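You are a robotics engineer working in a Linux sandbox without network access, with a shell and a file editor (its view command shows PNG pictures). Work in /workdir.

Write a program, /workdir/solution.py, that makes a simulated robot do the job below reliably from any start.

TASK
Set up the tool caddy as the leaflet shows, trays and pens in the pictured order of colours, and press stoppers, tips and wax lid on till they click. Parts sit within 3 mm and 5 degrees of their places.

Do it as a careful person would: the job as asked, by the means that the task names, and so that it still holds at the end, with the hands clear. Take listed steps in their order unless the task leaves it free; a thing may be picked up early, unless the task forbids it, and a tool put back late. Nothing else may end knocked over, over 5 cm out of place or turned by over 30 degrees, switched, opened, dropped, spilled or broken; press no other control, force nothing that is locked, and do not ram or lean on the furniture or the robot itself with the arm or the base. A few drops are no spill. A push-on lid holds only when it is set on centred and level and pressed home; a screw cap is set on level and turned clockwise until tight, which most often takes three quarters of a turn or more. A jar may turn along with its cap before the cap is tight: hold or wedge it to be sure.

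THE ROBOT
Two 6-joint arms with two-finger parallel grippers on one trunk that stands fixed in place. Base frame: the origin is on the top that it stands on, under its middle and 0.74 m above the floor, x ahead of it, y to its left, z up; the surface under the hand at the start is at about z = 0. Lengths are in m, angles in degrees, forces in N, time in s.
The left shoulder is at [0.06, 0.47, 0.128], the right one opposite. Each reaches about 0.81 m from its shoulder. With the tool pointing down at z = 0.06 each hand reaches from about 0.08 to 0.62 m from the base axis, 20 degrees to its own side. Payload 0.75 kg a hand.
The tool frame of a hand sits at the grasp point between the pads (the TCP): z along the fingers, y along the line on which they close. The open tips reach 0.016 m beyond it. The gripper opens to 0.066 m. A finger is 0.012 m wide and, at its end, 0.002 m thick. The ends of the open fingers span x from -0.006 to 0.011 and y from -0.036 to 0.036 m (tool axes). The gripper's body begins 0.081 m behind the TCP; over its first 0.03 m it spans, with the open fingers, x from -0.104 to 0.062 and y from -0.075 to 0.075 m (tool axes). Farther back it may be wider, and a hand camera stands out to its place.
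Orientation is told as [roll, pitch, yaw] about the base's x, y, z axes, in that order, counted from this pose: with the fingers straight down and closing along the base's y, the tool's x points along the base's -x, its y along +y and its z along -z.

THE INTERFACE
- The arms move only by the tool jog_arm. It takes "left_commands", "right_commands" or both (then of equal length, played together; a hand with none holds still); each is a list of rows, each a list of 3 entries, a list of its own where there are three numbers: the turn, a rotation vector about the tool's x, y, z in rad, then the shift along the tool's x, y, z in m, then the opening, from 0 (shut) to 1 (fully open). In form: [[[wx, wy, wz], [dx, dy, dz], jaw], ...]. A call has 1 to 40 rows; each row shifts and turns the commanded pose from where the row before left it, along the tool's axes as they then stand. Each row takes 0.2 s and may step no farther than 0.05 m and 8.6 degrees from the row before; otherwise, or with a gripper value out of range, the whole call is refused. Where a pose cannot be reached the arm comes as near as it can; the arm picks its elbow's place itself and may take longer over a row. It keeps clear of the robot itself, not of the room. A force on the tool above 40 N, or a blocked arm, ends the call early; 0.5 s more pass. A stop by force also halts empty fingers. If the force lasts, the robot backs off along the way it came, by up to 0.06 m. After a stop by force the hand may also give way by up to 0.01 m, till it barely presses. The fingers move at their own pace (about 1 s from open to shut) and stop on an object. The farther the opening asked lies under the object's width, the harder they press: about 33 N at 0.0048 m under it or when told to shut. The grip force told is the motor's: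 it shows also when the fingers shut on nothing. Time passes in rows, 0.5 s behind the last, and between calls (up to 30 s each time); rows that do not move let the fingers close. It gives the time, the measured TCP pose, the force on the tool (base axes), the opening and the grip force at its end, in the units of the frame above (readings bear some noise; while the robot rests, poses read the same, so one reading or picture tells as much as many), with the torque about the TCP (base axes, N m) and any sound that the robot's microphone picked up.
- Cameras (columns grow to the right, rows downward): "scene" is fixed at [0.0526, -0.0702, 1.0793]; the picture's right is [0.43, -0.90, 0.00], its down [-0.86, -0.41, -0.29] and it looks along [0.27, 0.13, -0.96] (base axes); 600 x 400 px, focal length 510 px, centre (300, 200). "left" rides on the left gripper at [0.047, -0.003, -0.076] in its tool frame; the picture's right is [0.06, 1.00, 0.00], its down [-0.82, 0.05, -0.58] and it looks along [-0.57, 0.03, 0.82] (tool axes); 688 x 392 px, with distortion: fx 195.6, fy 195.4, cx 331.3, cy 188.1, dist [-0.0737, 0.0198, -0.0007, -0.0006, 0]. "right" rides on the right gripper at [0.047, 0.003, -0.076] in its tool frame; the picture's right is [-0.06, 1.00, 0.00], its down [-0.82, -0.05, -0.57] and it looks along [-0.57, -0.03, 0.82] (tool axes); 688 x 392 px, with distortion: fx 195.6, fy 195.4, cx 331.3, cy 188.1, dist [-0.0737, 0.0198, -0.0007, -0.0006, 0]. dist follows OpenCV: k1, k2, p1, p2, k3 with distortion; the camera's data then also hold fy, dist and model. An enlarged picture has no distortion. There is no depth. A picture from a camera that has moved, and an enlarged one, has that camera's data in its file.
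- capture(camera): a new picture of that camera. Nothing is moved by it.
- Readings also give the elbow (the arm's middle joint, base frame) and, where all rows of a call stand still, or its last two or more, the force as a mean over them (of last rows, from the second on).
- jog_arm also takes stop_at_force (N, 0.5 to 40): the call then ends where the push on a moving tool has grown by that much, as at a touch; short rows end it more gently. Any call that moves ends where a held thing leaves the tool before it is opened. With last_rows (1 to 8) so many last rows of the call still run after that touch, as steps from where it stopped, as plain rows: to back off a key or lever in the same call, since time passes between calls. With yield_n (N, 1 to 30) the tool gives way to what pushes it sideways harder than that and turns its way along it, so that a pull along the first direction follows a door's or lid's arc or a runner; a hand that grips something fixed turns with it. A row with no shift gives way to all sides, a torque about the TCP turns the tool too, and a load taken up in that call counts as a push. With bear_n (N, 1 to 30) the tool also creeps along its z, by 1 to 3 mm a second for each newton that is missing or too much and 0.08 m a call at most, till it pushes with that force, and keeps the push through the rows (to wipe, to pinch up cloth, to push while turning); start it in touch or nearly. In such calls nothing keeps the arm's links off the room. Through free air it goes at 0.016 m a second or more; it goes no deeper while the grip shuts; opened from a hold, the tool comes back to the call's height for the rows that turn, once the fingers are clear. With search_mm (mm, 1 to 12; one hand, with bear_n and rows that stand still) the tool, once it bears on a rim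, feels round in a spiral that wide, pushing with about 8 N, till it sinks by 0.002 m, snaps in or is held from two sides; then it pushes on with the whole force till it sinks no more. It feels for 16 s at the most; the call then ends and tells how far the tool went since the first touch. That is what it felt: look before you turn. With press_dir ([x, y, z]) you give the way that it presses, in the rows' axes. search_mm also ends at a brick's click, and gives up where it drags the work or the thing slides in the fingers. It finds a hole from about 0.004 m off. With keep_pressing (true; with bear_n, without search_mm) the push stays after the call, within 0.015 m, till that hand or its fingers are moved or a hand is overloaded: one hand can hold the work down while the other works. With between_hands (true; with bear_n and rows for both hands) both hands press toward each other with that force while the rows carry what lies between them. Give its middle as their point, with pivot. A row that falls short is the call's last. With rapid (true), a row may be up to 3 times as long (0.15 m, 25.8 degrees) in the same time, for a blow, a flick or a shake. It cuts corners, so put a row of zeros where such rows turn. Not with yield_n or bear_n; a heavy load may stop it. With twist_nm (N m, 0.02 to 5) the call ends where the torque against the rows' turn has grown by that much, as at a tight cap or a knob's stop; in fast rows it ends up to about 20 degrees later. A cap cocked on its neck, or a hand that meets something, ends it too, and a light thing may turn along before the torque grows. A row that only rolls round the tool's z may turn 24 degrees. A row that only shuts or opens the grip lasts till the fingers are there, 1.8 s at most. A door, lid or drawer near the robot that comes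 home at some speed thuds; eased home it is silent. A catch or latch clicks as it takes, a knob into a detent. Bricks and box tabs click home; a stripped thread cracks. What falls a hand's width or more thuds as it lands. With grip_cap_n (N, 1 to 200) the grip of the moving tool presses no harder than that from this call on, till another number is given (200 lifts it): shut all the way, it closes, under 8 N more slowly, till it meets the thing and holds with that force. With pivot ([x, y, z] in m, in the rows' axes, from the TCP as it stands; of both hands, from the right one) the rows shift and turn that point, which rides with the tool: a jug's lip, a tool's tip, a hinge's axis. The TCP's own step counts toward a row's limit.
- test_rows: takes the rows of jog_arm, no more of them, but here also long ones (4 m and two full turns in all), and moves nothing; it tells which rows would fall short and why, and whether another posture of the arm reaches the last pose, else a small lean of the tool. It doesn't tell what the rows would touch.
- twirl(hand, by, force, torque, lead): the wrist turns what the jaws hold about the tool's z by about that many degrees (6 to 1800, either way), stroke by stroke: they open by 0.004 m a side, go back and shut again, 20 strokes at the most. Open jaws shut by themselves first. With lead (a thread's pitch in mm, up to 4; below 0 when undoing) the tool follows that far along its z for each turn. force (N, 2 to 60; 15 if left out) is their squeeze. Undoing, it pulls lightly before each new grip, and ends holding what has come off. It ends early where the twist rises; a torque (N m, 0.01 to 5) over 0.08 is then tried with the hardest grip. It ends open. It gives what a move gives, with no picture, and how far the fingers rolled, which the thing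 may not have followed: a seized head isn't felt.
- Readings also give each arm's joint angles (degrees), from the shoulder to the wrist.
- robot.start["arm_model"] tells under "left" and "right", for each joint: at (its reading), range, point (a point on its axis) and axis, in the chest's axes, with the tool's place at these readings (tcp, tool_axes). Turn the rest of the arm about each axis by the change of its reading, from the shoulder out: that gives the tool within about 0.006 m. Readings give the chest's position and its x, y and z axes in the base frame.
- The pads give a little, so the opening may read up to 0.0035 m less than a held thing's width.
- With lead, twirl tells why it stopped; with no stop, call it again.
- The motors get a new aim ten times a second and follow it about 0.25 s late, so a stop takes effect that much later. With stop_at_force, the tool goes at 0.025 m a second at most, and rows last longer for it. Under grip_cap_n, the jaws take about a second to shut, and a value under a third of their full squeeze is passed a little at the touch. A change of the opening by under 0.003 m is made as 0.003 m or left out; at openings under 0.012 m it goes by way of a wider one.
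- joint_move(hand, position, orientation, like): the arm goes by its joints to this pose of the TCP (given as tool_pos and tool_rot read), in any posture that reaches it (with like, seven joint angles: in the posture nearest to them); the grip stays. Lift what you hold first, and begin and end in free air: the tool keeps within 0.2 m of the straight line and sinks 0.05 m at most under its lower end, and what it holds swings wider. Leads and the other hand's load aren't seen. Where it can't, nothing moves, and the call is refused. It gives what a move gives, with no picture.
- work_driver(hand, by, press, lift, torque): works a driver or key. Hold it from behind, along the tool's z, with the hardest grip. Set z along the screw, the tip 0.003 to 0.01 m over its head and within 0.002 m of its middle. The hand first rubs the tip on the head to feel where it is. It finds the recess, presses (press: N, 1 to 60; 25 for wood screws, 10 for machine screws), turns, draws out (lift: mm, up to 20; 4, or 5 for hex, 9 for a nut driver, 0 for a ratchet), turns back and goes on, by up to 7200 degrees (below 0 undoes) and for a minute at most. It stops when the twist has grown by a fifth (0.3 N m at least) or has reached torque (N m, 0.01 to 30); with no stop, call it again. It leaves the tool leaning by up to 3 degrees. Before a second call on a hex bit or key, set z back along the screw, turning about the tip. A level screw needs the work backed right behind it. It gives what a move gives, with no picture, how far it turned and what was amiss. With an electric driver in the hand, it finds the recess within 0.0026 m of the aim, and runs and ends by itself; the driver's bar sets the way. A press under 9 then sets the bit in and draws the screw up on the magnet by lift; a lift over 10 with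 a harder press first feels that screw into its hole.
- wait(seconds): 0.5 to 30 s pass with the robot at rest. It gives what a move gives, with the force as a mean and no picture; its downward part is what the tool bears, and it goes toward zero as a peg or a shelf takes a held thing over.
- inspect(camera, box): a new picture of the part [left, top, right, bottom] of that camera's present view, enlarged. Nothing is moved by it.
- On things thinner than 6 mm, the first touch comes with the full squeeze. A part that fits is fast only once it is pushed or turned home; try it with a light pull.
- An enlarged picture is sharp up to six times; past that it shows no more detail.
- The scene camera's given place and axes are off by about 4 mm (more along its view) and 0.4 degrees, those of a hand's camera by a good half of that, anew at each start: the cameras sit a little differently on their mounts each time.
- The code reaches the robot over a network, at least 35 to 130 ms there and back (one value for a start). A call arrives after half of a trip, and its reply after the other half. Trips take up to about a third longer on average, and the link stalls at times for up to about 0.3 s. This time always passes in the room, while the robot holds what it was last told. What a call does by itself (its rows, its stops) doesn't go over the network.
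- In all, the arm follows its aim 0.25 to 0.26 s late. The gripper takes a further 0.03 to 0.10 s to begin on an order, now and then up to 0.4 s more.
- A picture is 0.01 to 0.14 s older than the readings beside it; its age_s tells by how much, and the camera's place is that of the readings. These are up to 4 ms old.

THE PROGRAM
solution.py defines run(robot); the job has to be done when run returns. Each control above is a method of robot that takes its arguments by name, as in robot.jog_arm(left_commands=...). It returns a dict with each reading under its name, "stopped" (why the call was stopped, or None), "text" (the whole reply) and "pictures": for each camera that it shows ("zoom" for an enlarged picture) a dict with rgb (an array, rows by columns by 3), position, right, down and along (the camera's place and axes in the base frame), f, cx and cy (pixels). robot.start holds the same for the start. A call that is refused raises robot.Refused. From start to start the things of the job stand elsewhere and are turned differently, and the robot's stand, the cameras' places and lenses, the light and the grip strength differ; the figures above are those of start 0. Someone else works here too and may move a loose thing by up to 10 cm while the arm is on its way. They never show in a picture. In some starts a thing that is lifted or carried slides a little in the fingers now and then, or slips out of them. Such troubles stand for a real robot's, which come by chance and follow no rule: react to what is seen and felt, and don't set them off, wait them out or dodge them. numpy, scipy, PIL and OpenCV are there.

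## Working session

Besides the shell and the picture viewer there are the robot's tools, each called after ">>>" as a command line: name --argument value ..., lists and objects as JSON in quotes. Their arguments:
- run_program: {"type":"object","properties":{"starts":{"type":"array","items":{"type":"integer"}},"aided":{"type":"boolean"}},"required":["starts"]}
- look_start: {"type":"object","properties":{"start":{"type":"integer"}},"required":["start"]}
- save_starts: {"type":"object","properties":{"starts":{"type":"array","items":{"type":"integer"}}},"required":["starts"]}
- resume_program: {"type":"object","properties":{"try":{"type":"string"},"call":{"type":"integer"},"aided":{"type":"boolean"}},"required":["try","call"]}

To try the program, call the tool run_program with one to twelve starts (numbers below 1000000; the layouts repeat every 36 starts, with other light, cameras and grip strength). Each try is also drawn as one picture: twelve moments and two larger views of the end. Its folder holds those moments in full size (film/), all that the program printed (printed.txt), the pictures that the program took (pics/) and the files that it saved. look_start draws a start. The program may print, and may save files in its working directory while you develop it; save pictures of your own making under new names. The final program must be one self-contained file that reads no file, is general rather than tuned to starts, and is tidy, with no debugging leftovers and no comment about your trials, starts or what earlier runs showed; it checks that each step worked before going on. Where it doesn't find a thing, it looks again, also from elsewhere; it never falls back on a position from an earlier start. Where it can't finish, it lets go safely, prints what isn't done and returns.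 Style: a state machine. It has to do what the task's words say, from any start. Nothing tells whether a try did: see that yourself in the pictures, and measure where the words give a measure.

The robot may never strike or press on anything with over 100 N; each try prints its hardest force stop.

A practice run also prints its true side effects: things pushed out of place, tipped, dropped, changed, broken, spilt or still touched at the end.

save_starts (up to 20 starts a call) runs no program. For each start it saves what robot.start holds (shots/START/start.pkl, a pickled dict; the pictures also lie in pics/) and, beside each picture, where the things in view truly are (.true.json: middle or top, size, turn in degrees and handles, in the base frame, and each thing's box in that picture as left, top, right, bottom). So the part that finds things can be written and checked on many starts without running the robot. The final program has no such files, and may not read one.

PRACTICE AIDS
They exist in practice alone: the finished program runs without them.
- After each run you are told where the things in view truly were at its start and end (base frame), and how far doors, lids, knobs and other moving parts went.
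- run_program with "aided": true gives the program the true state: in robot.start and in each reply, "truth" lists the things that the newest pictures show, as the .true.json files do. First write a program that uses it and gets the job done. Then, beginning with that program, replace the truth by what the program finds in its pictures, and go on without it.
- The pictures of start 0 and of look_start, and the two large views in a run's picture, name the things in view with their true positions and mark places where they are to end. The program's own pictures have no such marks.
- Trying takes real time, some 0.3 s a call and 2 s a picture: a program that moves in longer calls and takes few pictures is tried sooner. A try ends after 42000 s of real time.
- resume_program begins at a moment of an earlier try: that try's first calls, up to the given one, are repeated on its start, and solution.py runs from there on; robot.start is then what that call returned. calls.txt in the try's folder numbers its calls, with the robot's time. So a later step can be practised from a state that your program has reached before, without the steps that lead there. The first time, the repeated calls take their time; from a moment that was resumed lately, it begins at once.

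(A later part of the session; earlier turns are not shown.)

```bash
cd /workdir && cat src/tracing.py src/geom.py src/fit.py
```

```text
"""dev only: lines that start with 'trace' are removed by the build"""
import numpy as np, cv2, os, pickle
ON={'print':False,'views':[], 'n':0}
def fmt(a):
    if isinstance(a,np.ndarray): return '['+' '.join(f'{x:.1f}' for x in a.ravel())+']'
    if isinstance(a,(float,np.floating)): return f'{a:.2f}'
    return str(a)
def trace(*a):
    if ON['print']: log('    .',*[fmt(x) for x in a])
def log(*a):
    with open('trace.txt','a') as f: print(*a,file=f)
def trace_sound(r):
    for l in r['text'].split('\n'):
        if not l.startswith(('t:','left_','right_','chest','left joints','right joints','stops so far')): trace('>>',l[:200])
def trace_view(v):
    ON['n']+=1; v.number=ON['n']
    if ON['print']:
        os.makedirs('views',exist_ok=True)
        pickle.dump(dict(png=cv2.imencode('.png',v.rgb)[1],f=v.f,centre=v.centre,q=v.q,opening=v.opening,arm=v.arm.name),open(f'views/{v.number:03d}.pkl','wb'))
def trace_fit(tag,view,fit,T0=None):
    if not ON['print']: return
    im=view.rgb.copy()
    for t in fit.traces:
        if t.view is view:
            uv,_=t.lines(fit.T); w=t.match(fit.T,1.0)[1]/t.weight
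            for p,x in zip(uv,w): cv2.circle(im,(int(p[0]*4),int(p[1]*4)),4,(0,255,0) if x>0.4 else (255,0,255),-1,cv2.LINE_AA,2)
    os.makedirs('fits',exist_ok=True); name=f"{view.number:03d}_{tag.replace(' ','-')}"
    cv2.putText(im,f'{name} {fit.score:.2f}',(4,16),0,0.55,(255,255,0),1); cv2.imwrite(f'fits/{name}.jpg',im[...,::-1])
    d=''
    if T0 is not None:
        d=fmt((fit.T[:3,3]-T0[:3,3])*1000)+fmt(np.degrees(cv2.Rodrigues(fit.T[:3,:3]@T0[:3,:3].T)[0]))
    trace('fit',name,fit.score,d)

def trace_move(arm,start,goal,free):
    if ON['print']:
        with open('moves.pkl','ab') as f: pickle.dump((arm.name,start,goal,arm.q,arm.aim,arm.bias.copy(),arm.play(arm.q),free),f)
import itertools
import math

import cv2
import numpy as np
from tracing import *

# ---------------------------------------------------------------- geometry

RAD = math.pi / 180
X, Y, Z = np.eye(3)
TOOL_DOWN = np.diag([-1.0, 1.0, -1.0])


def unit(v):
    v = np.asarray(v, float)
    return v / (np.linalg.norm(v) + 1e-12)


def rot(w):
    """Rotation matrix of a rotation vector."""
    return cv2.Rodrigues(np.asarray(w, float).reshape(3, 1))[0]


def rotvec(R):
    return cv2.Rodrigues(np.ascontiguousarray(R[:3, :3], float))[0].ravel()


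def rx(a):
    c, s = math.cos(a), math.sin(a)
    return np.array([[1, 0, 0], [0, c, -s], [0, s, c]])


def ry(a):
    c, s = math.cos(a), math.sin(a)
    return np.array([[c, 0, s], [0, 1, 0], [-s, 0, c]])


def rz(a):
    c, s = math.cos(a), math.sin(a)
    return np.array([[c, -s, 0], [s, c, 0], [0, 0, 1]])


def pose(R=None, p=None):
    T = np.eye(4)
    if R is not None:
        T[:3, :3] = R
    if p is not None:
        T[:3, 3] = p
    return T


def inv(T):
    R = T[:3, :3].T
    return pose(R, -R @ T[:3, 3])


def apply(T, P):
    return np.asarray(P, float) @ T[:3, :3].T + T[:3, 3]


def shifted(T, d):
    """The pose moved by d in the base frame."""
    return pose(T[:3, :3], T[:3, 3] + np.asarray(d, float))


def gap(A, B):
    """Distance (m) and angle (rad) between two poses."""
    return (float(np.linalg.norm(A[:3, 3] - B[:3, 3])),
            float(np.linalg.norm(rotvec(A[:3, :3].T @ B[:3, :3]))))


def blend(A, B, s):
    w = rotvec(A[:3, :3].T @ B[:3, :3])
    return pose(A[:3, :3] @ rot(w * s), A[:3, 3] + s * (B[:3, 3] - A[:3, 3]))


def wrap(a):
    return (a + math.pi) % (2 * math.pi) - math.pi


def heading(v):
    return math.atan2(v[1], v[0])


def from_rpy(rpy):
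    r, p, y = np.asarray(rpy, float) * RAD
    return rz(y) @ ry(p) @ rx(r) @ TOOL_DOWN


def to_rpy(R):
    M = R[:3, :3] @ TOOL_DOWN
    return [math.atan2(M[2, 1], M[2, 2]) / RAD,
            -math.asin(max(-1.0, min(1.0, M[2, 0]))) / RAD,
            math.atan2(M[1, 0], M[0, 0]) / RAD]


# -------------------------------------------------------------- kinematics

class Chain:
    """Kinematics of one arm: six joints with a spherical wrist."""

    UPPER_BEND = math.atan2(0.06, 0.3)
    FLANGE = np.array([[0.0, 0, 1], [0, 1, 0], [-1, 0, 0]])
    USED = [0, 1, 3, 4, 5, 6]

    def __init__(self, model, chest):
        points = np.array(model["point"])
        self.side = 1.0 if model["axis"][0][2] > 0 else -1.0
        self.shoulder = points[1] + np.asarray(chest)
        self.upper = float(np.linalg.norm(points[3] - points[1]))
        self.fore = float(np.linalg.norm(points[5] - points[3]))
        self.hand = float(np.linalg.norm(np.array(model["tcp"]) - points[5]))
        self.low, self.high = (np.array(model["range"])[self.USED] * RAD).T

    def frames(self, q):
        """Joint axes, a point on each, and the pose of the tool."""
        s = self.side
        R1 = rz(s * q[0])
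        lean = q[1] + self.UPPER_BEND
        elbow = self.shoulder + self.upper * (R1 @ [math.sin(lean), 0, math.cos(lean)])
        R3 = R1 @ ry(q[1] + q[2] - math.pi / 2)
        wrist = elbow + self.fore * R3[:, 0]
        R4 = R3 @ rx(s * q[3])
        R6 = R4 @ ry(q[4]) @ rx(s * q[5])
        axes = np.array([s * Z, R1[:, 1], R1[:, 1], s * R3[:, 0], R4[:, 1], s * R6[:, 0]])
        points = np.array([self.shoulder, self.shoulder, elbow, wrist, wrist, wrist])
        return axes, points, pose(R6 @ self.FLANGE, wrist + self.hand * R6[:, 0])

    def forward(self, q):
        return self.frames(q)[2]

    def jacobian(self, q):
        """Rows: the tool's shift, then its turn, both in base axes."""
        axes, points, T = self.frames(q)
        return np.vstack([np.cross(axes, T[:3, 3] - points).T, axes.T])

    def solve(self, T, flipped=False):
        """Joint angles for a tool pose (elbow up), ranges unchecked; None beyond reach."""
        d = T[:3, 3] - self.hand * T[:3, 2] - self.shoulder
        a, b, c = self.upper, self.fore, math.sqrt(d @ d)
        if not abs(a - b) + 0.02 < c < a + b:
            return None
        turn = math.atan2(d[1], d[0])
        lean = (math.atan2(math.hypot(d[0], d[1]), d[2])
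                - math.acos((a * a + c * c - b * b) / (2 * a * c)))
        q2 = lean - self.UPPER_BEND
        q3 = math.pi - math.acos((a * a + b * b - c * c) / (2 * a * b)) + self.UPPER_BEND
        M = (rz(turn) @ ry(q2 + q3 - math.pi / 2)).T @ T[:3, :3] @ self.FLANGE.T
        k = -1.0 if flipped else 1.0
        q5 = k * math.acos(max(-1.0, min(1.0, M[0, 0])))
        q4 = math.atan2(k * M[1, 0], -k * M[2, 0])
        q6 = math.atan2(k * M[0, 1], k * M[0, 2])
        s = self.side
        return np.array([s * turn, q2, q3, s * q4, q5, s * q6])

    def nearest(self, T, like):
        """The solution in the same wrist posture as the joint angles like."""
        found = [q for q in (self.solve(T), self.solve(T, True)) if q is not None]
        if not found:
            return None
        found = [like + wrap(q - like) for q in found]
        return min(found, key=lambda q: np.abs(q - like).sum())

    def margin(self, q):
        return float(min((q - self.low).min(), (self.high - q).min()))
from geom import *

# ------------------------------------------------------ pictures and models

class View:
    """An undistorted picture with its pinhole camera (pose: camera to base)."""

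    def __init__(self, picture, camera_pose=None):
        self.rgb = np.ascontiguousarray(picture["rgb"])
        self.height, self.width = self.rgb.shape[:2]
        self.f = float(picture["f"])
        self.centre = np.array([picture["cx"], picture["cy"]], float) - 0.5
        self.pose = camera_of(picture) if camera_pose is None else camera_pose
        self.cache = {}

    def project(self, P):
        C = apply(inv(self.pose), P)
        return self.f * C[..., :2] / np.maximum(C[..., 2:], 1e-4) + self.centre

    def rays(self, uv):
        d = (np.asarray(uv, float) - self.centre) / self.f
        return np.concatenate([d, np.ones(d.shape[:-1] + (1,))], -1) @ self.pose[:3, :3].T

    def on_level(self, uv, z):
        """Where the rays through these pixels meet the level plane at height z."""
        d, eye = self.rays(uv), self.pose[:3, 3]
        return eye + d * ((z - eye[2]) / np.minimum(d[..., 2:], -1e-6))

    def inside(self, uv, border=0):
        return ((uv[..., 0] >= border) & (uv[..., 0] <= self.width - 1 - border)
                & (uv[..., 1] >= border) & (uv[..., 1] <= self.height - 1 - border))

    def pixels_per_m(self, point):
        return self.f / max(0.02, apply(inv(self.pose), point)[2])

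    def smooth(self, sigma):
        """Blurred brightness and two colour differences."""
        if sigma not in self.cache:
            mix = np.array([[0.33, 0.34, 0.33], [0.7, -0.7, 0], [0.4, 0.4, -0.8]], np.float32)
            image = cv2.transform(self.rgb.astype(np.float32), mix)
            self.cache[sigma] = cv2.GaussianBlur(image, (0, 0), sigma)
        return self.cache[sigma]


def camera_of(picture):
    u, _, vt = np.linalg.svd(np.array([picture["right"], picture["down"], picture["along"]]).T)
    return pose(u @ vt, picture["position"])


def sample(image, uv):
    uv = np.asarray(uv, np.float32)
    flat = uv.reshape(-1, 2)
    rows = -(-len(flat) // 1024)
    grid = np.zeros((rows * 1024, 2), np.float32)
    grid[:len(flat)] = flat
    out = cv2.remap(image, grid.reshape(rows, 1024, 2), None, cv2.INTER_LINEAR,
                    borderMode=cv2.BORDER_REPLICATE)
    return out.reshape((-1,) + image.shape[2:])[:len(flat)].reshape(uv.shape[:-1] + image.shape[2:])


class Shape:
    """A body as its edges (with both face normals) and its triangles."""

    def __init__(self):
        self.edges = np.zeros((0, 4, 3))
        self.weight = np.zeros(0)
        self.outline_only = np.zeros(0, bool)
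        self.triangles = np.zeros((0, 3, 3))

    def loft(self, rings, weights=None, sides=1.0, curved=False, ends=(-Z, Z), caps=(True, True)):
        """Adds the surface through rings that run anticlockwise, seen from the last one."""
        rings = np.asarray(rings, float)
        after = np.roll(rings, -1, 1)
        normals = np.cross(after[1:] - rings[:-1], rings[1:] - after[:-1])
        normals /= np.linalg.norm(normals, axis=2, keepdims=True) + 1e-15
        count = rings.shape[1]
        faces = np.concatenate([np.broadcast_to(ends[0], (1, count, 3)), normals,
                                np.broadcast_to(ends[1], (1, count, 3))])
        weights = np.ones(len(rings)) if weights is None else np.asarray(weights, float)
        sides = np.broadcast_to(sides, (len(rings) - 1, count))
        around = np.stack([rings, after, faces[:-1], faces[1:]], 2).reshape(-1, 4, 3)
        upward = np.stack([rings[:-1], rings[1:], normals, np.roll(normals, 1, 1)], 2).reshape(-1, 4, 3)
        weight = np.r_[np.repeat(weights, count), sides.ravel()]
        outline = np.r_[np.repeat(weights < 0, count), np.full(len(upward), curved) | (sides.ravel() < 0)]
        keep = weight != 0
        self.edges = np.concatenate([self.edges, np.concatenate([around, upward])[keep]])
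        self.weight = np.r_[self.weight, np.abs(weight[keep])]
        self.outline_only = np.r_[self.outline_only, outline[keep]]
        coarse = rings[:, ::3] if curved else rings
        after = np.roll(coarse, -1, 1)
        parts = [self.triangles,
                 np.stack([coarse[:-1], after[:-1], after[1:]], 2).reshape(-1, 3, 3),
                 np.stack([coarse[:-1], after[1:], coarse[1:]], 2).reshape(-1, 3, 3)]
        for ring, capped in zip(coarse[[0, -1]], caps):
            if capped:
                parts.append(np.stack([np.broadcast_to(ring[0], ring[2:].shape), ring[1:-1], ring[2:]], 1))
        self.triangles = np.concatenate(parts)
        return self

    def prism(self, outline, low, high, **options):
        return self.loft([level(outline, low), level(outline, high)], **options)

    def hollow(self, outline, low, high, **options):
        """Adds a pocket that is open at the top."""
        return self.loft([level(outline, low)[::-1], level(outline, high)[::-1]],
                         ends=(Z, Z), caps=(False, False), **options)

    def turned(self, profile, **options):
        """Adds a body of revolution from (radius, height) pairs."""
        return self.loft([level(circle(r), z) for r, z in profile], curved=True, **options)

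    @property
    def vertices(self):
        return self.triangles.reshape(-1, 3)

    def points(self, eye, spacing):
        """Points on the edges that face the eye: edge numbers and places along them."""
        a, b, n1, n2 = self.edges.transpose(1, 0, 2)
        sight = eye - (a + b) / 2
        sight /= np.linalg.norm(sight, axis=1, keepdims=True)
        front1, front2 = (n1 * sight).sum(1) > 0, (n2 * sight).sum(1) > 0
        concave = (np.cross(n1, n2) * (b - a)).sum(1) > 1e-9
        seen = np.where(self.outline_only, (front1 ^ front2) & ~concave,
                        np.where(concave, front1 & front2, front1 | front2))
        length = np.linalg.norm(np.cross(b - a, sight), axis=1) * seen
        ends = np.cumsum(length)
        marks = np.arange(spacing / 2, ends[-1], spacing)
        index = np.searchsorted(ends, marks)
        return index, 1 - (ends[index] - marks) / length[index]

    def at(self, index, share):
        a, b = self.edges[index, 0], self.edges[index, 1]
        return a + share[:, None] * (b - a), (b - a) / np.linalg.norm(b - a, axis=1, keepdims=True)

    def hides(self, P, eye, clear=0.0006):
        """Which of the points (in this shape's frame) the shape hides from the eye."""
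        a, b, c = (self.triangles - eye).transpose(1, 0, 2)
        sides = np.stack([np.cross(a, b), np.cross(b, c), np.cross(c, a)])
        volume = (sides[0] * c).sum(1)
        sides = (sides * np.sign(volume)[:, None]).astype(np.float32)
        d = P - eye
        reach = np.linalg.norm(d, axis=1)
        s0, s1, s2 = (d / reach[:, None]).astype(np.float32) @ sides.transpose(0, 2, 1)
        hit = (s0 > 0) & (s1 > 0) & (s2 > 0)
        return (hit & (np.abs(volume) < (s0 + s1 + s2) * (reach[:, None] - clear))).any(1)


def level(outline, z):
    outline = np.asarray(outline, float)
    return np.c_[outline, np.full(len(outline), z)]


def circle(radius, centre=(0, 0), count=48):
    a = np.arange(count) * 2 * math.pi / count
    return np.c_[np.cos(a), np.sin(a)] * radius + centre


def rectangle(x0, x1, y0, y1):
    return np.array([[x0, y0], [x1, y0], [x1, y1], [x0, y1]], float)


def mirrored(half):
    """A whole outline from its right half, given from front to back."""
    half = np.asarray(half, float)
    return np.vstack([half, half[::-1] * [-1, 1]])


# ------------------------------------------------------------ edge fitting

def cover(view, bodies, grow=0):
    """Mask of the pixels that convex bodies (arrays of corners in the base frame) cover."""
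    mask = np.zeros((view.height, view.width), np.uint8)
    for corners in bodies:
        ahead = apply(inv(view.pose), corners)[:, 2] > 0.004
        if ahead.sum() >= 3:
            uv = np.clip(view.project(corners[ahead]), -8000, 8000)
            cv2.fillConvexPoly(mask, cv2.convexHull(np.round(uv).astype(np.int32)), 1)
    return cv2.dilate(mask, np.ones((2 * grow + 1,) * 2, np.uint8)) if grow else mask


class Trace:
    """The visible edge points of posed shapes in one view, and the picture's edges near them."""

    def __init__(self, view, T, group, blockers=(), mask=None, count=320):
        self.view = view
        bodies = [(shape, T @ place) for shape, place in group] + list(blockers)
        eye = view.pose[:3, 3]
        middle = view.on_level([view.width / 2, view.height / 2], T[2, 3])
        size = max(np.ptp(shape.vertices, axis=0).max() for shape, _ in group)
        near = T[:3, 3] if size < 0.15 or np.linalg.norm(middle - T[:3, 3]) > 0.2 else middle
        self.scale = view.pixels_per_m(near)
        spacing = max(3.0 / self.scale, min(size, view.width / self.scale) / 90)
        found = []
        for number, (shape, place) in enumerate(group):
            index, share = shape.points(apply(inv(T @ place), eye), spacing)
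            P, D = shape.at(index, share)
            found.append(np.c_[apply(place, P), D @ place[:3, :3].T, shape.weight[index],
                               np.full(len(P), number), index, share])
        rows = np.vstack(found)
        world = apply(T, rows[:, :3])
        uv = view.project(world)
        keep = view.inside(uv, 3) & (apply(inv(view.pose), world)[:, 2] > 0.02)
        if mask is not None:
            keep &= sample(mask, uv) == 0
        rows = rows[keep]
        rows = rows[np.unique(np.linspace(0, len(rows) - 1, min(len(rows), 2 * count)).astype(int))]
        for shape, place in bodies:
            if len(rows):
                back = inv(place)
                rows = rows[~shape.hides(apply(back @ T, rows[:, :3]), apply(back, eye))]
        self.P, self.D, self.weight, self.source = rows[:, :3], rows[:, 3:6], rows[:, 6], rows[:, 7:]

    def __len__(self):
        return len(self.P)

    def lines(self, T):
        """Picture positions and unit normals of the points at this pose."""
        uv = self.view.project(apply(T, self.P))
        along = self.view.project(apply(T, self.P + 1e-4 * self.D)) - uv
        along /= np.linalg.norm(along, axis=1, keepdims=True) + 1e-12
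        return uv, along[:, ::-1] * [1, -1]

    def search(self, T, radius, most=4):
        """Finds the strongest edges of the picture across each point, within radius pixels."""
        self.uv, self.normal = self.lines(T)
        step = 0.5 if radius <= 8 else 1.0 if radius <= 20 else 2.0
        steps = np.arange(-radius - 2 * step, radius + 2.5 * step, step)
        across = self.uv[:, None] + steps[:, None] * self.normal[:, None]
        along = self.normal[:, None, ::-1] * [1, -1] * (1 + step)
        image = self.view.smooth(0.4 + 0.8 * step)
        profile = sum(sample(image, across + k * along) for k in (-1, 0, 1)) / 3
        slope = np.linalg.norm(profile[:, 2:] - profile[:, :-2], axis=2) / (2 * step)
        before, here, behind = slope[:, :-2], slope[:, 1:-1], slope[:, 2:]
        contrast = here * (0.6 + 0.8 * step) / (25 + profile[:, 2:-2, 0])
        contrast = np.where((here >= before) & (here > behind), contrast, 0)
        best = np.argsort(-contrast, axis=1)[:, :most]
        pick = lambda a: np.take_along_axis(a, best, 1)
        bend = np.minimum(pick(before) - 2 * pick(here) + pick(behind), -1e-6)
        self.offset = steps[2:-2][best] + step * np.clip((pick(before) - pick(behind)) / (2 * bend), -1, 1)
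        self.strength = pick(contrast) ** 2 / (pick(contrast) ** 2 + 0.02 ** 2)

    def match(self, T, sigma):
        """Distance to the likeliest edges, the weight of each point, and the Jacobian."""
        M = inv(self.view.pose) @ T
        C = apply(M, self.P)
        uv = self.view.f * C[:, :2] / C[:, 2:] + self.view.centre
        miss = self.offset - ((uv - self.uv) * self.normal).sum(1, keepdims=True)
        likely = self.strength * np.exp(-0.5 * (miss / sigma) ** 2)
        total = likely.sum(1) + 1e-9
        pull = np.c_[self.normal, -(self.normal * C[:, :2]).sum(1) / C[:, 2]] * (self.view.f / C[:, 2:])
        pull = pull @ M[:3, :3]
        return ((likely * miss).sum(1) / total, self.weight * total / (total + 0.3),
                np.c_[pull, np.cross(self.P, pull)])

    def best_shift(self, T, radius):
        """The shift in the picture, within radius pixels, that puts most points on edges."""
        step = max(1.0, radius / 12)
        image = self.view.smooth(round(0.4 + 0.6 * step, 1))
        light = (0.6 + 0.6 * step) / (25 + image[..., :1])
        gx = cv2.Sobel(image, -1, 1, 0, ksize=1) * light / 2
        gy = cv2.Sobel(image, -1, 0, 1, ksize=1) * light / 2
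        tensor = np.stack([(gx * gx).sum(2), (gx * gy).sum(2), (gy * gy).sum(2)], 2)
        few = slice(None, None, 1 + len(self) // 160)
        uv, n = (a[few] for a in self.lines(T))
        span = np.arange(-radius, radius + step / 2, step)
        shifts = np.stack(np.meshgrid(span, span), -1).reshape(-1, 2)
        t = sample(tensor, uv + shifts[:, None])
        across = t[..., 0] * n[:, 0] ** 2 + 2 * t[..., 1] * n[:, 0] * n[:, 1] + t[..., 2] * n[:, 1] ** 2
        power = np.maximum(across - 3 * (t[..., 0] + t[..., 2] - across), 0)
        score = (power / (power + 0.035 ** 2)) @ self.weight[few]
        return shifts[np.argmax(score * (1 - 0.12 * (shifts ** 2).sum(1) / radius ** 2))]


def nudged(T, step):
    return T @ pose(rot(step[3:]), step[:3])


def offset_of(T0, T):
    D = inv(T0) @ T
    return np.r_[D[:3, 3], rotvec(D)]


class Fit:
    """A fitted pose, the share of edge points that the picture bears out, and its information."""

    def __init__(self, T, score=0.0, information=None, traces=()):
        self.T, self.score, self.traces = T, score, traces
        self.information = np.zeros((6, 6)) if information is None else information


def fit_pose(views, group, T0, prior, reach, blockers=(), masks=None, slide=0.0):
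    """Fits rigidly joined shapes to the edges in the views.

    prior is the 6 x 6 information about the pose (shift, then turn, in its own axes),
    reach how far (m) an edge may lie from its guess, slide how far the whole may.
    """
    masks = masks or [None] * len(views)
    T = T0

    def trace():
        found = [Trace(v, T, group, blockers, m) for v, m in zip(views, masks)]
        return [t for t in found if len(t) >= 12]

    traces = trace()
    if traces and slide:
        first = traces[0]
        shift = first.best_shift(T, max(4.0, slide * first.scale))
        uv, normal = first.lines(T)
        first.search(T, 2)
        J = first.match(T, 1.0)[2]
        H = J.T @ J / len(J) * 4 + prior + np.diag([0, 0, 0, 1e5, 1e5, 1e5])
        T = nudged(T, np.linalg.solve(H, J.T @ (normal @ shift) / len(J) * 4))
        traces = trace()
    H = np.zeros((6, 6))
    for stage, share in enumerate((1.0, 0.45, 0.0)):
        if stage == 2:
            traces = trace()
        if not traces:
            return Fit(T0)
        radii = [float(np.clip(reach * share * t.scale, 3.0, 40.0)) for t in traces]
        for t, radius in zip(traces, radii):
            t.search(T, radius)
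        for narrowing in (0.55, 0.55, 0.45, 0.45, 0.35, 0.3, 0.25, 0.25):
            H, g = np.zeros((6, 6)), np.zeros(6)
            for t, radius in zip(traces, radii):
                sigma = max(0.8, radius * narrowing)
                miss, weight, J = t.match(T, sigma)
                weight = weight * min(1.0, 40 / len(t)) / (0.5 * sigma) ** 2
                H += (J.T * weight) @ J
                g += J.T @ (weight * miss)
            T = nudged(T, np.linalg.solve(H + prior, g - prior @ offset_of(T0, T)))
    weights = [t.match(T, 1.0)[1].sum() * 1.3 / t.weight.sum() for t in traces]
    return Fit(T, float(np.average(weights, weights=[len(t) for t in traces])), H, traces)


def spread(shift, turn, frame=np.eye(4)):
    """Information for a pose of which a frame is known to these shifts (m) and turns (degrees) in its own axes."""
    into = np.kron(np.eye(2), frame[:3, :3].T)
    into[:3, 3:] = frame[:3, :3].T @ np.cross(np.eye(3), frame[:3, 3]).T
    return into.T @ np.diag(1 / np.r_[np.broadcast_to(shift, 3), np.broadcast_to(turn, 3) * RAD] ** 2) @ into
```

```bash
cd /workdir && cat src/parts.py src/arm.py
```

```text
from fit import *

# ---------------------------------------------------- the things of the job

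MM = 0.001
POCKET_FLOOR = 0.012
HOLE_FLOOR = 0.008
TRAY_SEATS = [pose(None, [x * MM, -0.026, POCKET_FLOOR]) for x in (-96, -32, 32, 96)]
PEN_SEATS = [pose(None, [x * MM, 0.058, HOLE_FLOOR]) for x in (-96, -36, 24)]
POT_SEAT = pose(None, [0.096, 0.058, POCKET_FLOOR])
STOPPER_SEAT = pose(None, [0, 0.0371, 0.003])
LID_SEAT = pose(None, [0, 0, 0.015])
TIP_SEAT = pose(None, [0, 0, 0.103])
PEN_REST_FLOOR = 0.012
# The rest's rails and plate: from and to where along a pen that lies on it, and their height.
PEN_REST = [(0.011, 0.023, 0.021), (0.081, 0.093, 0.021), (0.011, 0.093, 0.006)]


def caddy_shape():
    shape = Shape().prism(rectangle(-132, 132, -83, 83) * MM, 0, 0.018, weights=[0.5, 1], caps=(False, False))
    shape.prism(rectangle(-132, 54, 30, 83) * MM, 0.018, 0.034, weights=[0.5, 1], ends=(Z, Z))
    pocket = mirrored([[23.15, -46.6], [23.15, 12.25], [10.9, 46.65]]) * MM
    for seat in TRAY_SEATS:
        shape.hollow(pocket + seat[:2, 3], POCKET_FLOOR, 0.018)
    for seat in PEN_SEATS:
        shape.hollow(circle(0.00735, seat[:2, 3]), HOLE_FLOOR, 0.034, curved=True, sides=0, weights=[0, 1])
    return shape.hollow(circle(0.01755, POT_SEAT[:2, 3]), POCKET_FLOOR, 0.018, curved=True, sides=0)


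def tray_shape():
    base = mirrored([[22.6, -46], [22.6, 12], [10.5, 46]]) * MM
    wall = mirrored([[22.6, -46], [22.6, 12], [10.55, 28.1], [10.55, 46], [6.05, 46], [6.05, 42.6],
                     [8.45, 42.6], [8.45, 31.7], [6.05, 31.7], [6.05, 29.35], [8.45, 29.35],
                     [8.46, 27.4], [20.5, 11.4], [20.5, -43.8]]) * MM
    shape = Shape().prism(base, 0, 0.002, weights=[0.6, 0.3], sides=0, caps=(True, False))
    return shape.prism(wall, 0.002, 0.017, weights=[0.3, 1], sides=0.5, ends=(Z, Z), caps=(False, False))


def stopper_shape():
    rings = [(6.8, 3.7, 0), (8.1, 5, 2.05), (8.1, 5, 27), (7.15, 4, 28)]
    return Shape().loft([level(rectangle(-x, x, -y, y), z) * MM for x, y, z in rings])


def tip_shape():
    shape = Shape().turned(np.array([(3.1, 1.2), (4.56, 0), (7, 0), (7, 13.06), (4.96, 16.04)]) * MM,
                           weights=[1, 1, 1, 0.5, 1])
    return shape.prism(rectangle(-5.34, 5.34, -1.45, 1.45) * MM, 0.01604, 0.0258, weights=[0, 1])


def pot_shape():
    profile = np.array([(17, 0), (17, 15), (14.1, 15.01), (14.1, 21), (12.9, 21.01)]) * MM
    return Shape().turned(profile, weights=[1, 1, 0.01, 1, 1])


def lid_shape():
    return Shape().turned(np.array([(17.3, 0), (17.3, 9.6), (16.3, 11)]) * MM)


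def pen_shape():
    shape = Shape().turned(np.array([(4.65, 0), (6.9, 2), (6.9, 100), (6.1, 103)]) * MM, weights=[1, -1, -1, 1])
    return shape.turned(np.array([(2.9, 103), (2.9, 109.5), (2.3, 111.2), (1, 112)]) * MM, weights=[0, -2, -2, -2])


class Kind:
    """A sort of thing.

    turns: how many of its turns about z look alike; sink: how far it goes into its seat;
    grips: (closing axis, point, width), where no axis means any across z; lowest: the least height
    of the fingers over its foot; face: the points whose outline has its colour.
    """

    def __init__(self, name, shape, colours, turns, sink=0.0, grips=(), lowest=0.002, clicks=False, face=None):
        self.name, self.shape, self.colours, self.turns = name, shape, colours, turns
        self.sink, self.grips, self.lowest, self.clicks = sink, grips, lowest, clicks
        self.group, self.twin = [(shape, np.eye(4))], None
        low, high = shape.vertices.min(0), shape.vertices.max(0)
        self.middle, self.half = (low + high) / 2, (high - low) / 2
        self.corners = box_points(low, high, 1.0)
        self.hull = np.unique(shape.vertices, axis=0)
        self.face = self.hull if face is None else face
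        self.skin = np.vstack([self.hull[::1 + len(self.hull) // 60], box_points(low * 0.7, high * [0.7, 0.7, 1], 0.012)])

    def resting(self, R, middle, floor=0.0):
        """The pose with this orientation that has its middle over a point and rests at floor."""
        T = pose(R, np.r_[middle[:2], 0] - R @ self.middle)
        return shifted(T, Z * (floor - apply(T, self.hull)[:, 2].min()))


def box_points(low, high, spacing):
    """Points over the surface of a box, its corners included."""
    axes = [np.linspace(a, b, math.ceil((b - a) / spacing) + 1) for a, b in zip(low, high)]
    grid = np.stack(np.meshgrid(*axes), -1).reshape(-1, 3)
    return grid[(np.isclose(grid, low) | np.isclose(grid, high)).any(1)]


ROUND = 24
CADDY = Kind("caddy", caddy_shape(), ["wood"], 1)
TRAY = Kind("tray", tray_shape(), ["green", "white", "pink", "blue"], 1, 0.006,
            [(X, (0, -0.012, 0.008), 0.0452)], lowest=0.0085)
STOPPER = Kind("stopper", stopper_shape(), ["yellow"] * 4, 2, 0.014,
               [(X, (0, 0, 0.0215), 0.0162), (Y, (0, 0, 0.0215), 0.01), (Z, (0, 0, 0.014), 0.028)], clicks=True)
POT = Kind("wax pot", pot_shape(), ["wax"], ROUND, 0.006, [(None, (0, 0, 0.008), 0.034)], lowest=0.008,
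           face=level(circle(0.0129, count=16), 0.021))
LID = Kind("lid", lid_shape(), ["red"], ROUND, 0.006, [(None, (0, 0, 0.004), 0.035)], lowest=0.003, clicks=True)
PEN = Kind("pen", pen_shape(), ["purple", "orange", "teal"], ROUND, 0.026, [(None, (0, 0, z), 0.0138) for z in (0.058, 0.046)],
           face=np.vstack([level(circle(0.0069, count=12), z) for z in (0.001, 0.102)]))
TIP = Kind("tip", tip_shape(), ["white"] * 3, 2, 0.009, [(None, (0, 0, 0.0075), 0.014)], clicks=True)
TRAY.slack, STOPPER.slack, POT.slack, LID.slack, PEN.slack, TIP.slack = 0.001, 0.0006, 0.0008, 0.0005, 0.001, 0.001
PEN.twin, STOPPER.twin = pose(ry(math.pi), [0, 0, 0.103]), pose(ry(math.pi), [0, 0, 0.028])
ANY_WAY = range(0, 360, 12)
TRAY.rests = [(np.eye(3), 0.0, ANY_WAY)]
STOPPER.rests = [(rx(90 * RAD), 0.0, ANY_WAY)]
POT.rests = [(np.eye(3), 0.0, [0])]
LID.rests = [(np.eye(3), 0.0, [0])]
PEN.rests = [(rx(90 * RAD), PEN_REST_FLOOR, range(0, 360, 6))]
TIP.rests = [(ry(90 * RAD), 0.0, ANY_WAY)]


class Thing:
    """One part: where it is (None if not known), and its seat on the caddy or on its host."""

    def __init__(self, kind, colour, seat, host=None):
        self.kind, self.colour, self.seat, self.host = kind, colour, seat, host
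        self.T = None
        self.seated = self.clicked = False
        self.setbacks = 0

    @property
    def name(self):
        if self.host:
            return f"{self.kind.name} of the {self.host.name}"
        return f"{self.colour} {self.kind.name}" if len(self.kind.colours) > 1 else self.kind.name

    @property
    def middle(self):
        return apply(self.T, self.kind.middle)

    def corners(self, grow=0.0):
        return apply(self.T, self.kind.corners + grow * np.sign(self.kind.corners - self.kind.middle))


# ------------------------------------------------------------------ the hand

FINGER_END = np.array([0.0037, 0, 0.0153])
# Sections of a finger: z, the span in x, and its inner and outer face beyond the opening.
FINGER = np.array([(15.3, -1.3, 8.7, -0.2, 1.4), (-20, -14.3, 15.5, 3.4, 17.8),
                   (-45, -29, 29, 6, 28), (-80, -24, 24, 8, 28)]) * MM
HAND_BOXES = np.array([[(-25, -78, -104), (25, 78, -80)], [(25, -14, -104), (61, 14, -78)],
                       [(-47, -35, -200), (27, 35, -104)], [(-106, -27, -148), (-47, 27, -106)]]) * MM


def finger_shapes(opening):
    """Both fingers as one shape."""
    shape = Shape()
    for side in (-1, 1):
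        shape.loft(finger_corners(opening, side).reshape(4, -1, 3)[[0, 1, 3, 2]].transpose(1, 0, 2))
    return shape


def finger_corners(opening, side, heights=FINGER[:, 0]):
    x0, x1, inner, outer = (np.interp(-heights, -FINGER[:, 0], FINGER[:, k]) for k in range(1, 5))
    return np.vstack([np.c_[x, side * (opening / 2 + y), heights] for x in (x0, x1) for y in (inner, outer)])
from parts import *

# ---------------------------------------------------------------- the arms

FULL_OPENING = 0.066
RESERVE = 4 * RAD


class Setback(Exception):
    """A step did not work; the job looks again and goes on from there."""


class Arm:
    """One arm with its hand camera: calibrated kinematics and moves that allow for friction."""

    # Prior spreads: the stand's shift and turn, the joints' zeros, the camera's shift and turn.
    SPREAD = np.r_[0.006, 0.006, 0.002, np.array([0.3, 0.3, 0.3, 1.5, 0.4, 0.5, 2.5, 2.5, 2.5]) * RAD,
                   [0.003] * 3, [0.25 * RAD] * 3]
    STIFFNESS = np.array([200.0, 280.0, 330.0, 70.0, 95.0, 30.0])

    def __init__(self, robot, name):
        start = robot.start
        self.robot, self.name = robot, name
        self.chain = Chain(start["arm_model"][name], start["chest position"])
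        self.note(start)
        self.aim, self.bias, self.jaw = self.q.copy(), np.zeros(6), 1.0
        self.optics = {k: v for k, v in start["pictures"][name].items() if k != "rgb"}
        self.size = np.array(start["pictures"][name]["rgb"].shape[1::-1])
        self.drawn_mount = inv(self.chain.forward(self.q)) @ camera_of(self.optics)
        self.calibrate(np.zeros(len(self.SPREAD)))
        self.grey = self.thing = self.hold = self.goal = None
        self.clicks, self.push, self.astray = 0, 0.0, False
        self.parking = self.solve(pose(TOOL_DOWN, [0.3, self.chain.shoulder[1], 0.3]))

    # Kinematics

    def calibrate(self, errors):
        self.errors = errors
        shoulder = pose(None, self.chain.shoulder)
        self.stand = nudged(shoulder, errors[:6]) @ inv(shoulder)
        self.zeros = errors[6:12]
        self.mount = nudged(self.drawn_mount, errors[12:])

    def tool(self, q=None):
        """The true pose of the tool at these joint readings."""
        return self.stand @ self.chain.forward((self.q if q is None else q) + self.zeros)

    def camera(self, q=None):
        return self.tool(q) @ self.mount

    def solve(self, T, reserve=RESERVE):
        """Joint readings for a true tool pose; None within reserve of a joint's end or of a singular posture."""
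        q = self.chain.solve(inv(self.stand) @ T)
        if q is None:
            return None
        q = q - self.zeros
        left = min(self.chain.margin(q) - 2 * RAD, q[2] - 24 * RAD, q[4] - 8 * RAD, 146 * RAD - abs(q[3]))
        return q if left > reserve else None

    def line(self, start, goal, step=0.01, rows=1):
        """Joint readings along a straight move of the tool; None if it leaves the reach."""
        distance, angle = gap(start, goal)
        count = max(rows, math.ceil(distance / step), math.ceil(angle / (3 * RAD)))
        path = [self.solve(blend(start, goal, (k + 1) / count), 0) for k in range(count)]
        if any(q is None for q in path) or np.abs(np.diff(path, axis=0)).max(initial=0) > 0.6:
            return None
        return path

    # Friction

    def play(self, q):
        """Where each joint rests against its aim under gravity, and half its dead band."""
        axes, points, T = self.chain.frames(q)
        torque = np.zeros(6)
        for weight, at, last in ((7.8, 0.3 * points[1] + 0.7 * points[2], 2),
                                 (7.4, (points[2] + points[3]) / 2, 3),
                                 (8.3, apply(T, [-0.018, 0, -0.115]), 6)):
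            torque[:last] -= weight * np.cross(axes, at - points)[:last, 2]
        sag = np.array([0, 0.22, 0.4, -0.05, -0.04, 0]) + np.array([0, 0.153, 0, 0.6, 0.6, 0.5]) * torque
        band = np.array([0.13, 0.5 + 0.08 * abs(torque[1]), 0.42, 0.15, 0.22, 0.14])
        return sag * RAD, band * RAD

    def lead(self):
        """How far each aim lies ahead of its joint."""
        return self.aim - self.q + self.play(self.q)[0] - self.bias

    # Commands

    def fuse(self, reading):
        """The joint angles that agree best with their own readings and with a reading of the tool."""
        T = self.chain.forward(self.joints)
        miss = np.r_[reading[:3, 3] - T[:3, 3], rotvec(reading[:3, :3] @ T[:3, :3].T)]
        J = self.chain.jacobian(self.joints)
        noise = spread(0.00012, 0.12)
        return self.joints + np.linalg.solve(J.T @ noise @ J + np.eye(6) / (0.04 * RAD) ** 2, J.T @ noise @ miss)

    def note(self, reply):
        self.joints = np.array(reply[self.name + "_joint angles"])[Chain.USED] * RAD
        self.q = self.fuse(pose(from_rpy(reply[self.name + "_tool_rot"]), reply[self.name + "_tool_pos"]))
        self.width = reply[self.name + "_grip_width"]
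        self.force = np.array(reply.get(self.name + "_mean force") or reply[self.name + "_wrist_force"])
        self.reply = reply

    def reset(self, q):
        """Goes to q by the joints, after which the arm's aim is known again."""
        T = self.chain.forward(q)
        self.note(self.robot.joint_move(hand=self.name, position=T[:3, 3].tolist(), orientation=to_rpy(T),
                                        like=np.insert(q / RAD, 2, 0.0).tolist()))
        self.aim, self.bias, self.push, self.astray = q.copy(), np.zeros(6), 0.0, False

    def send(self, aims, opening=None):
        """Plays joint aims as rows."""
        self.jaw = self.jaw if opening is None else float(np.clip(opening / FULL_OPENING, 0, 1))
        rows, at, before = [], self.chain.forward(self.aim), self.aim
        for aim in aims:
            count = int(np.abs(aim - before).max() / (10 * RAD))
            while True:
                count += 1
                marks = [self.chain.forward(before + (aim - before) * k / count) for k in range(count + 1)]
                if (np.max([gap(a, b) for a, b in zip(marks, marks[1:])], 0) < (0.045, 8 * RAD)).all():
                    break
            for mark in marks[1:]:
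                step = offset_of(at, mark).round(4)
                rows.append([step[3:].tolist(), step[:3].tolist(), self.jaw])
                at = nudged(at, step)
            before = aim
        for first in range(0, len(rows), 40):
            self.note(self.robot.jog_arm(**{self.name + "_commands": rows[first:first + 40]}))
            self.clicks += any(line.startswith("heard") and ("click" in line or "snap" in line)
                               for line in self.reply["text"].splitlines())
            trace_sound(self.reply)
            if self.reply["stopped"]:
                self.aim, self.astray = self.q.copy(), True
                raise Setback(self.reply["stopped"])
        self.aim = before

    def follow(self, path, opening=None, free=True, push=0.0):
        """Takes the joints along a path, each led through its dead band first; push is added to their aims."""
        lead, start = self.lead() - self.push, self.q
        aims, before, run = [], start, np.zeros(6)
        for q in path:
            move = q - before
            sag, band = self.play(q)
            way = np.sign(move)
            least = band * np.where(np.abs(run + move) > 1.0 * RAD, 1.0, 0.9)
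            wanted = np.where(np.abs(move) > 0.015 * RAD, way * np.clip(way * lead, least, band + 0.3 * RAD),
                              np.clip(lead, -0.8 * band, 0.8 * band))
            if not aims and np.abs(wanted - lead).max() > 0.2 * RAD:
                aims.append(start - self.play(start)[0] + self.bias + lead + 0.8 * (wanted - lead) + self.push)
            aims.append(q - sag + self.bias + wanted + push)
            run = np.where(run * move >= 0, run + move, move)
            lead, before = wanted, q
        self.push = push
        self.send(aims, opening)
        trace_move(self, start, path[-1], free)
        if free:
            slid = np.abs(run) - np.sign(run) * (before - self.q) > 1.0 * RAD
            self.bias += 0.25 * np.where(slid, self.lead() - np.sign(run) * self.play(self.q)[1], 0)

    def move(self, *poses, step=0.01, rows=3, opening=None, free=True):
        """Takes the tool along straight lines through these poses."""
        path, at = [], self.tool() if free else self.goal
        for T in poses:
            piece = self.line(at, T, step, rows)
            if piece is None:
                raise Setback("a straight move is out of reach")
            path, at = path + piece, T
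        self.goal = at
        self.follow(path, opening, free)

    def settle(self, T, point, tolerance, tries=5):
        """Moves until a point of the tool is where pose T has it, within tolerance sideways and twice that in height."""
        for _ in range(tries):
            self.move(T)
            miss = apply(self.tool(), point) - apply(T, point)
            trace("settle", miss * 1000)
            if np.linalg.norm(miss * [1, 1, 0.5]) < tolerance:
                break

    def grip(self, opening):
        self.send([self.aim], opening)

    def bear(self, T, point, force):
        """Heads for a pose, pushing with a force (base axes) at a point of the tool."""
        q = self.solve(T, 0)
        if q is None:
            raise Setback("a push is out of reach")
        axes, points, tool = self.chain.frames(self.q + self.zeros)
        self.goal = T
        self.follow([q] * 4, free=False, push=np.cross(axes, apply(tool, point) - points) @ force / self.STIFFNESS)

    def ease(self):
        """Takes all push off the tool, where it stands."""
        self.push, self.goal = 0.0, self.tool()
        self.send([self.q - self.play(self.q)[0] + self.bias] * 2)

    # Pictures

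    def aimed(self, eye, target, up):
        """The tool pose that puts the camera at eye, with the target in the part of its view above the fingers."""
        along = unit(np.subtract(target, eye))
        right = unit(np.cross(along, up))
        return pose(np.c_[right, np.cross(along, right), along] @ rx(-27 * RAD), eye) @ inv(self.mount)

    def look(self, points=None, most=6.0):
        """An enlarged picture that holds these points (base frame), or the whole view."""
        low, high = np.zeros(2), self.size.astype(float)
        if points is not None:
            C = apply(inv(self.camera()), points)
            xy = np.clip(C[:, :2] / np.maximum(C[:, 2:], 0.01), -2, 2)
            square = np.minimum((xy ** 2).sum(1, keepdims=True), 4)
            k1, k2 = self.optics["dist"][:2]
            uv = xy * (1 + k1 * square + k2 * square ** 2) * self.optics["f"] + [self.optics["cx"], self.optics["cy"]]
            uv = np.clip(uv, 0, self.size)
            half = self.size * max(0.5 / most, (np.ptp(uv, axis=0) / self.size).max() / 2)
            middle = np.clip((uv.min(0) + uv.max(0)) / 2, half, self.size - half)
            low, high = middle - half, middle + half
        return self.zoom(np.r_[low, high])

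    def zoom(self, box):
        picture = self.robot.inspect(camera=self.name, box=[int(round(b)) for b in box])["pictures"]["zoom"]
        q = self.fuse(camera_of(picture) @ inv(self.drawn_mount))
        view = View(picture, self.camera(q))
        view.arm, view.q, view.opening = self, q, self.width
        trace_view(view)
        return view
```

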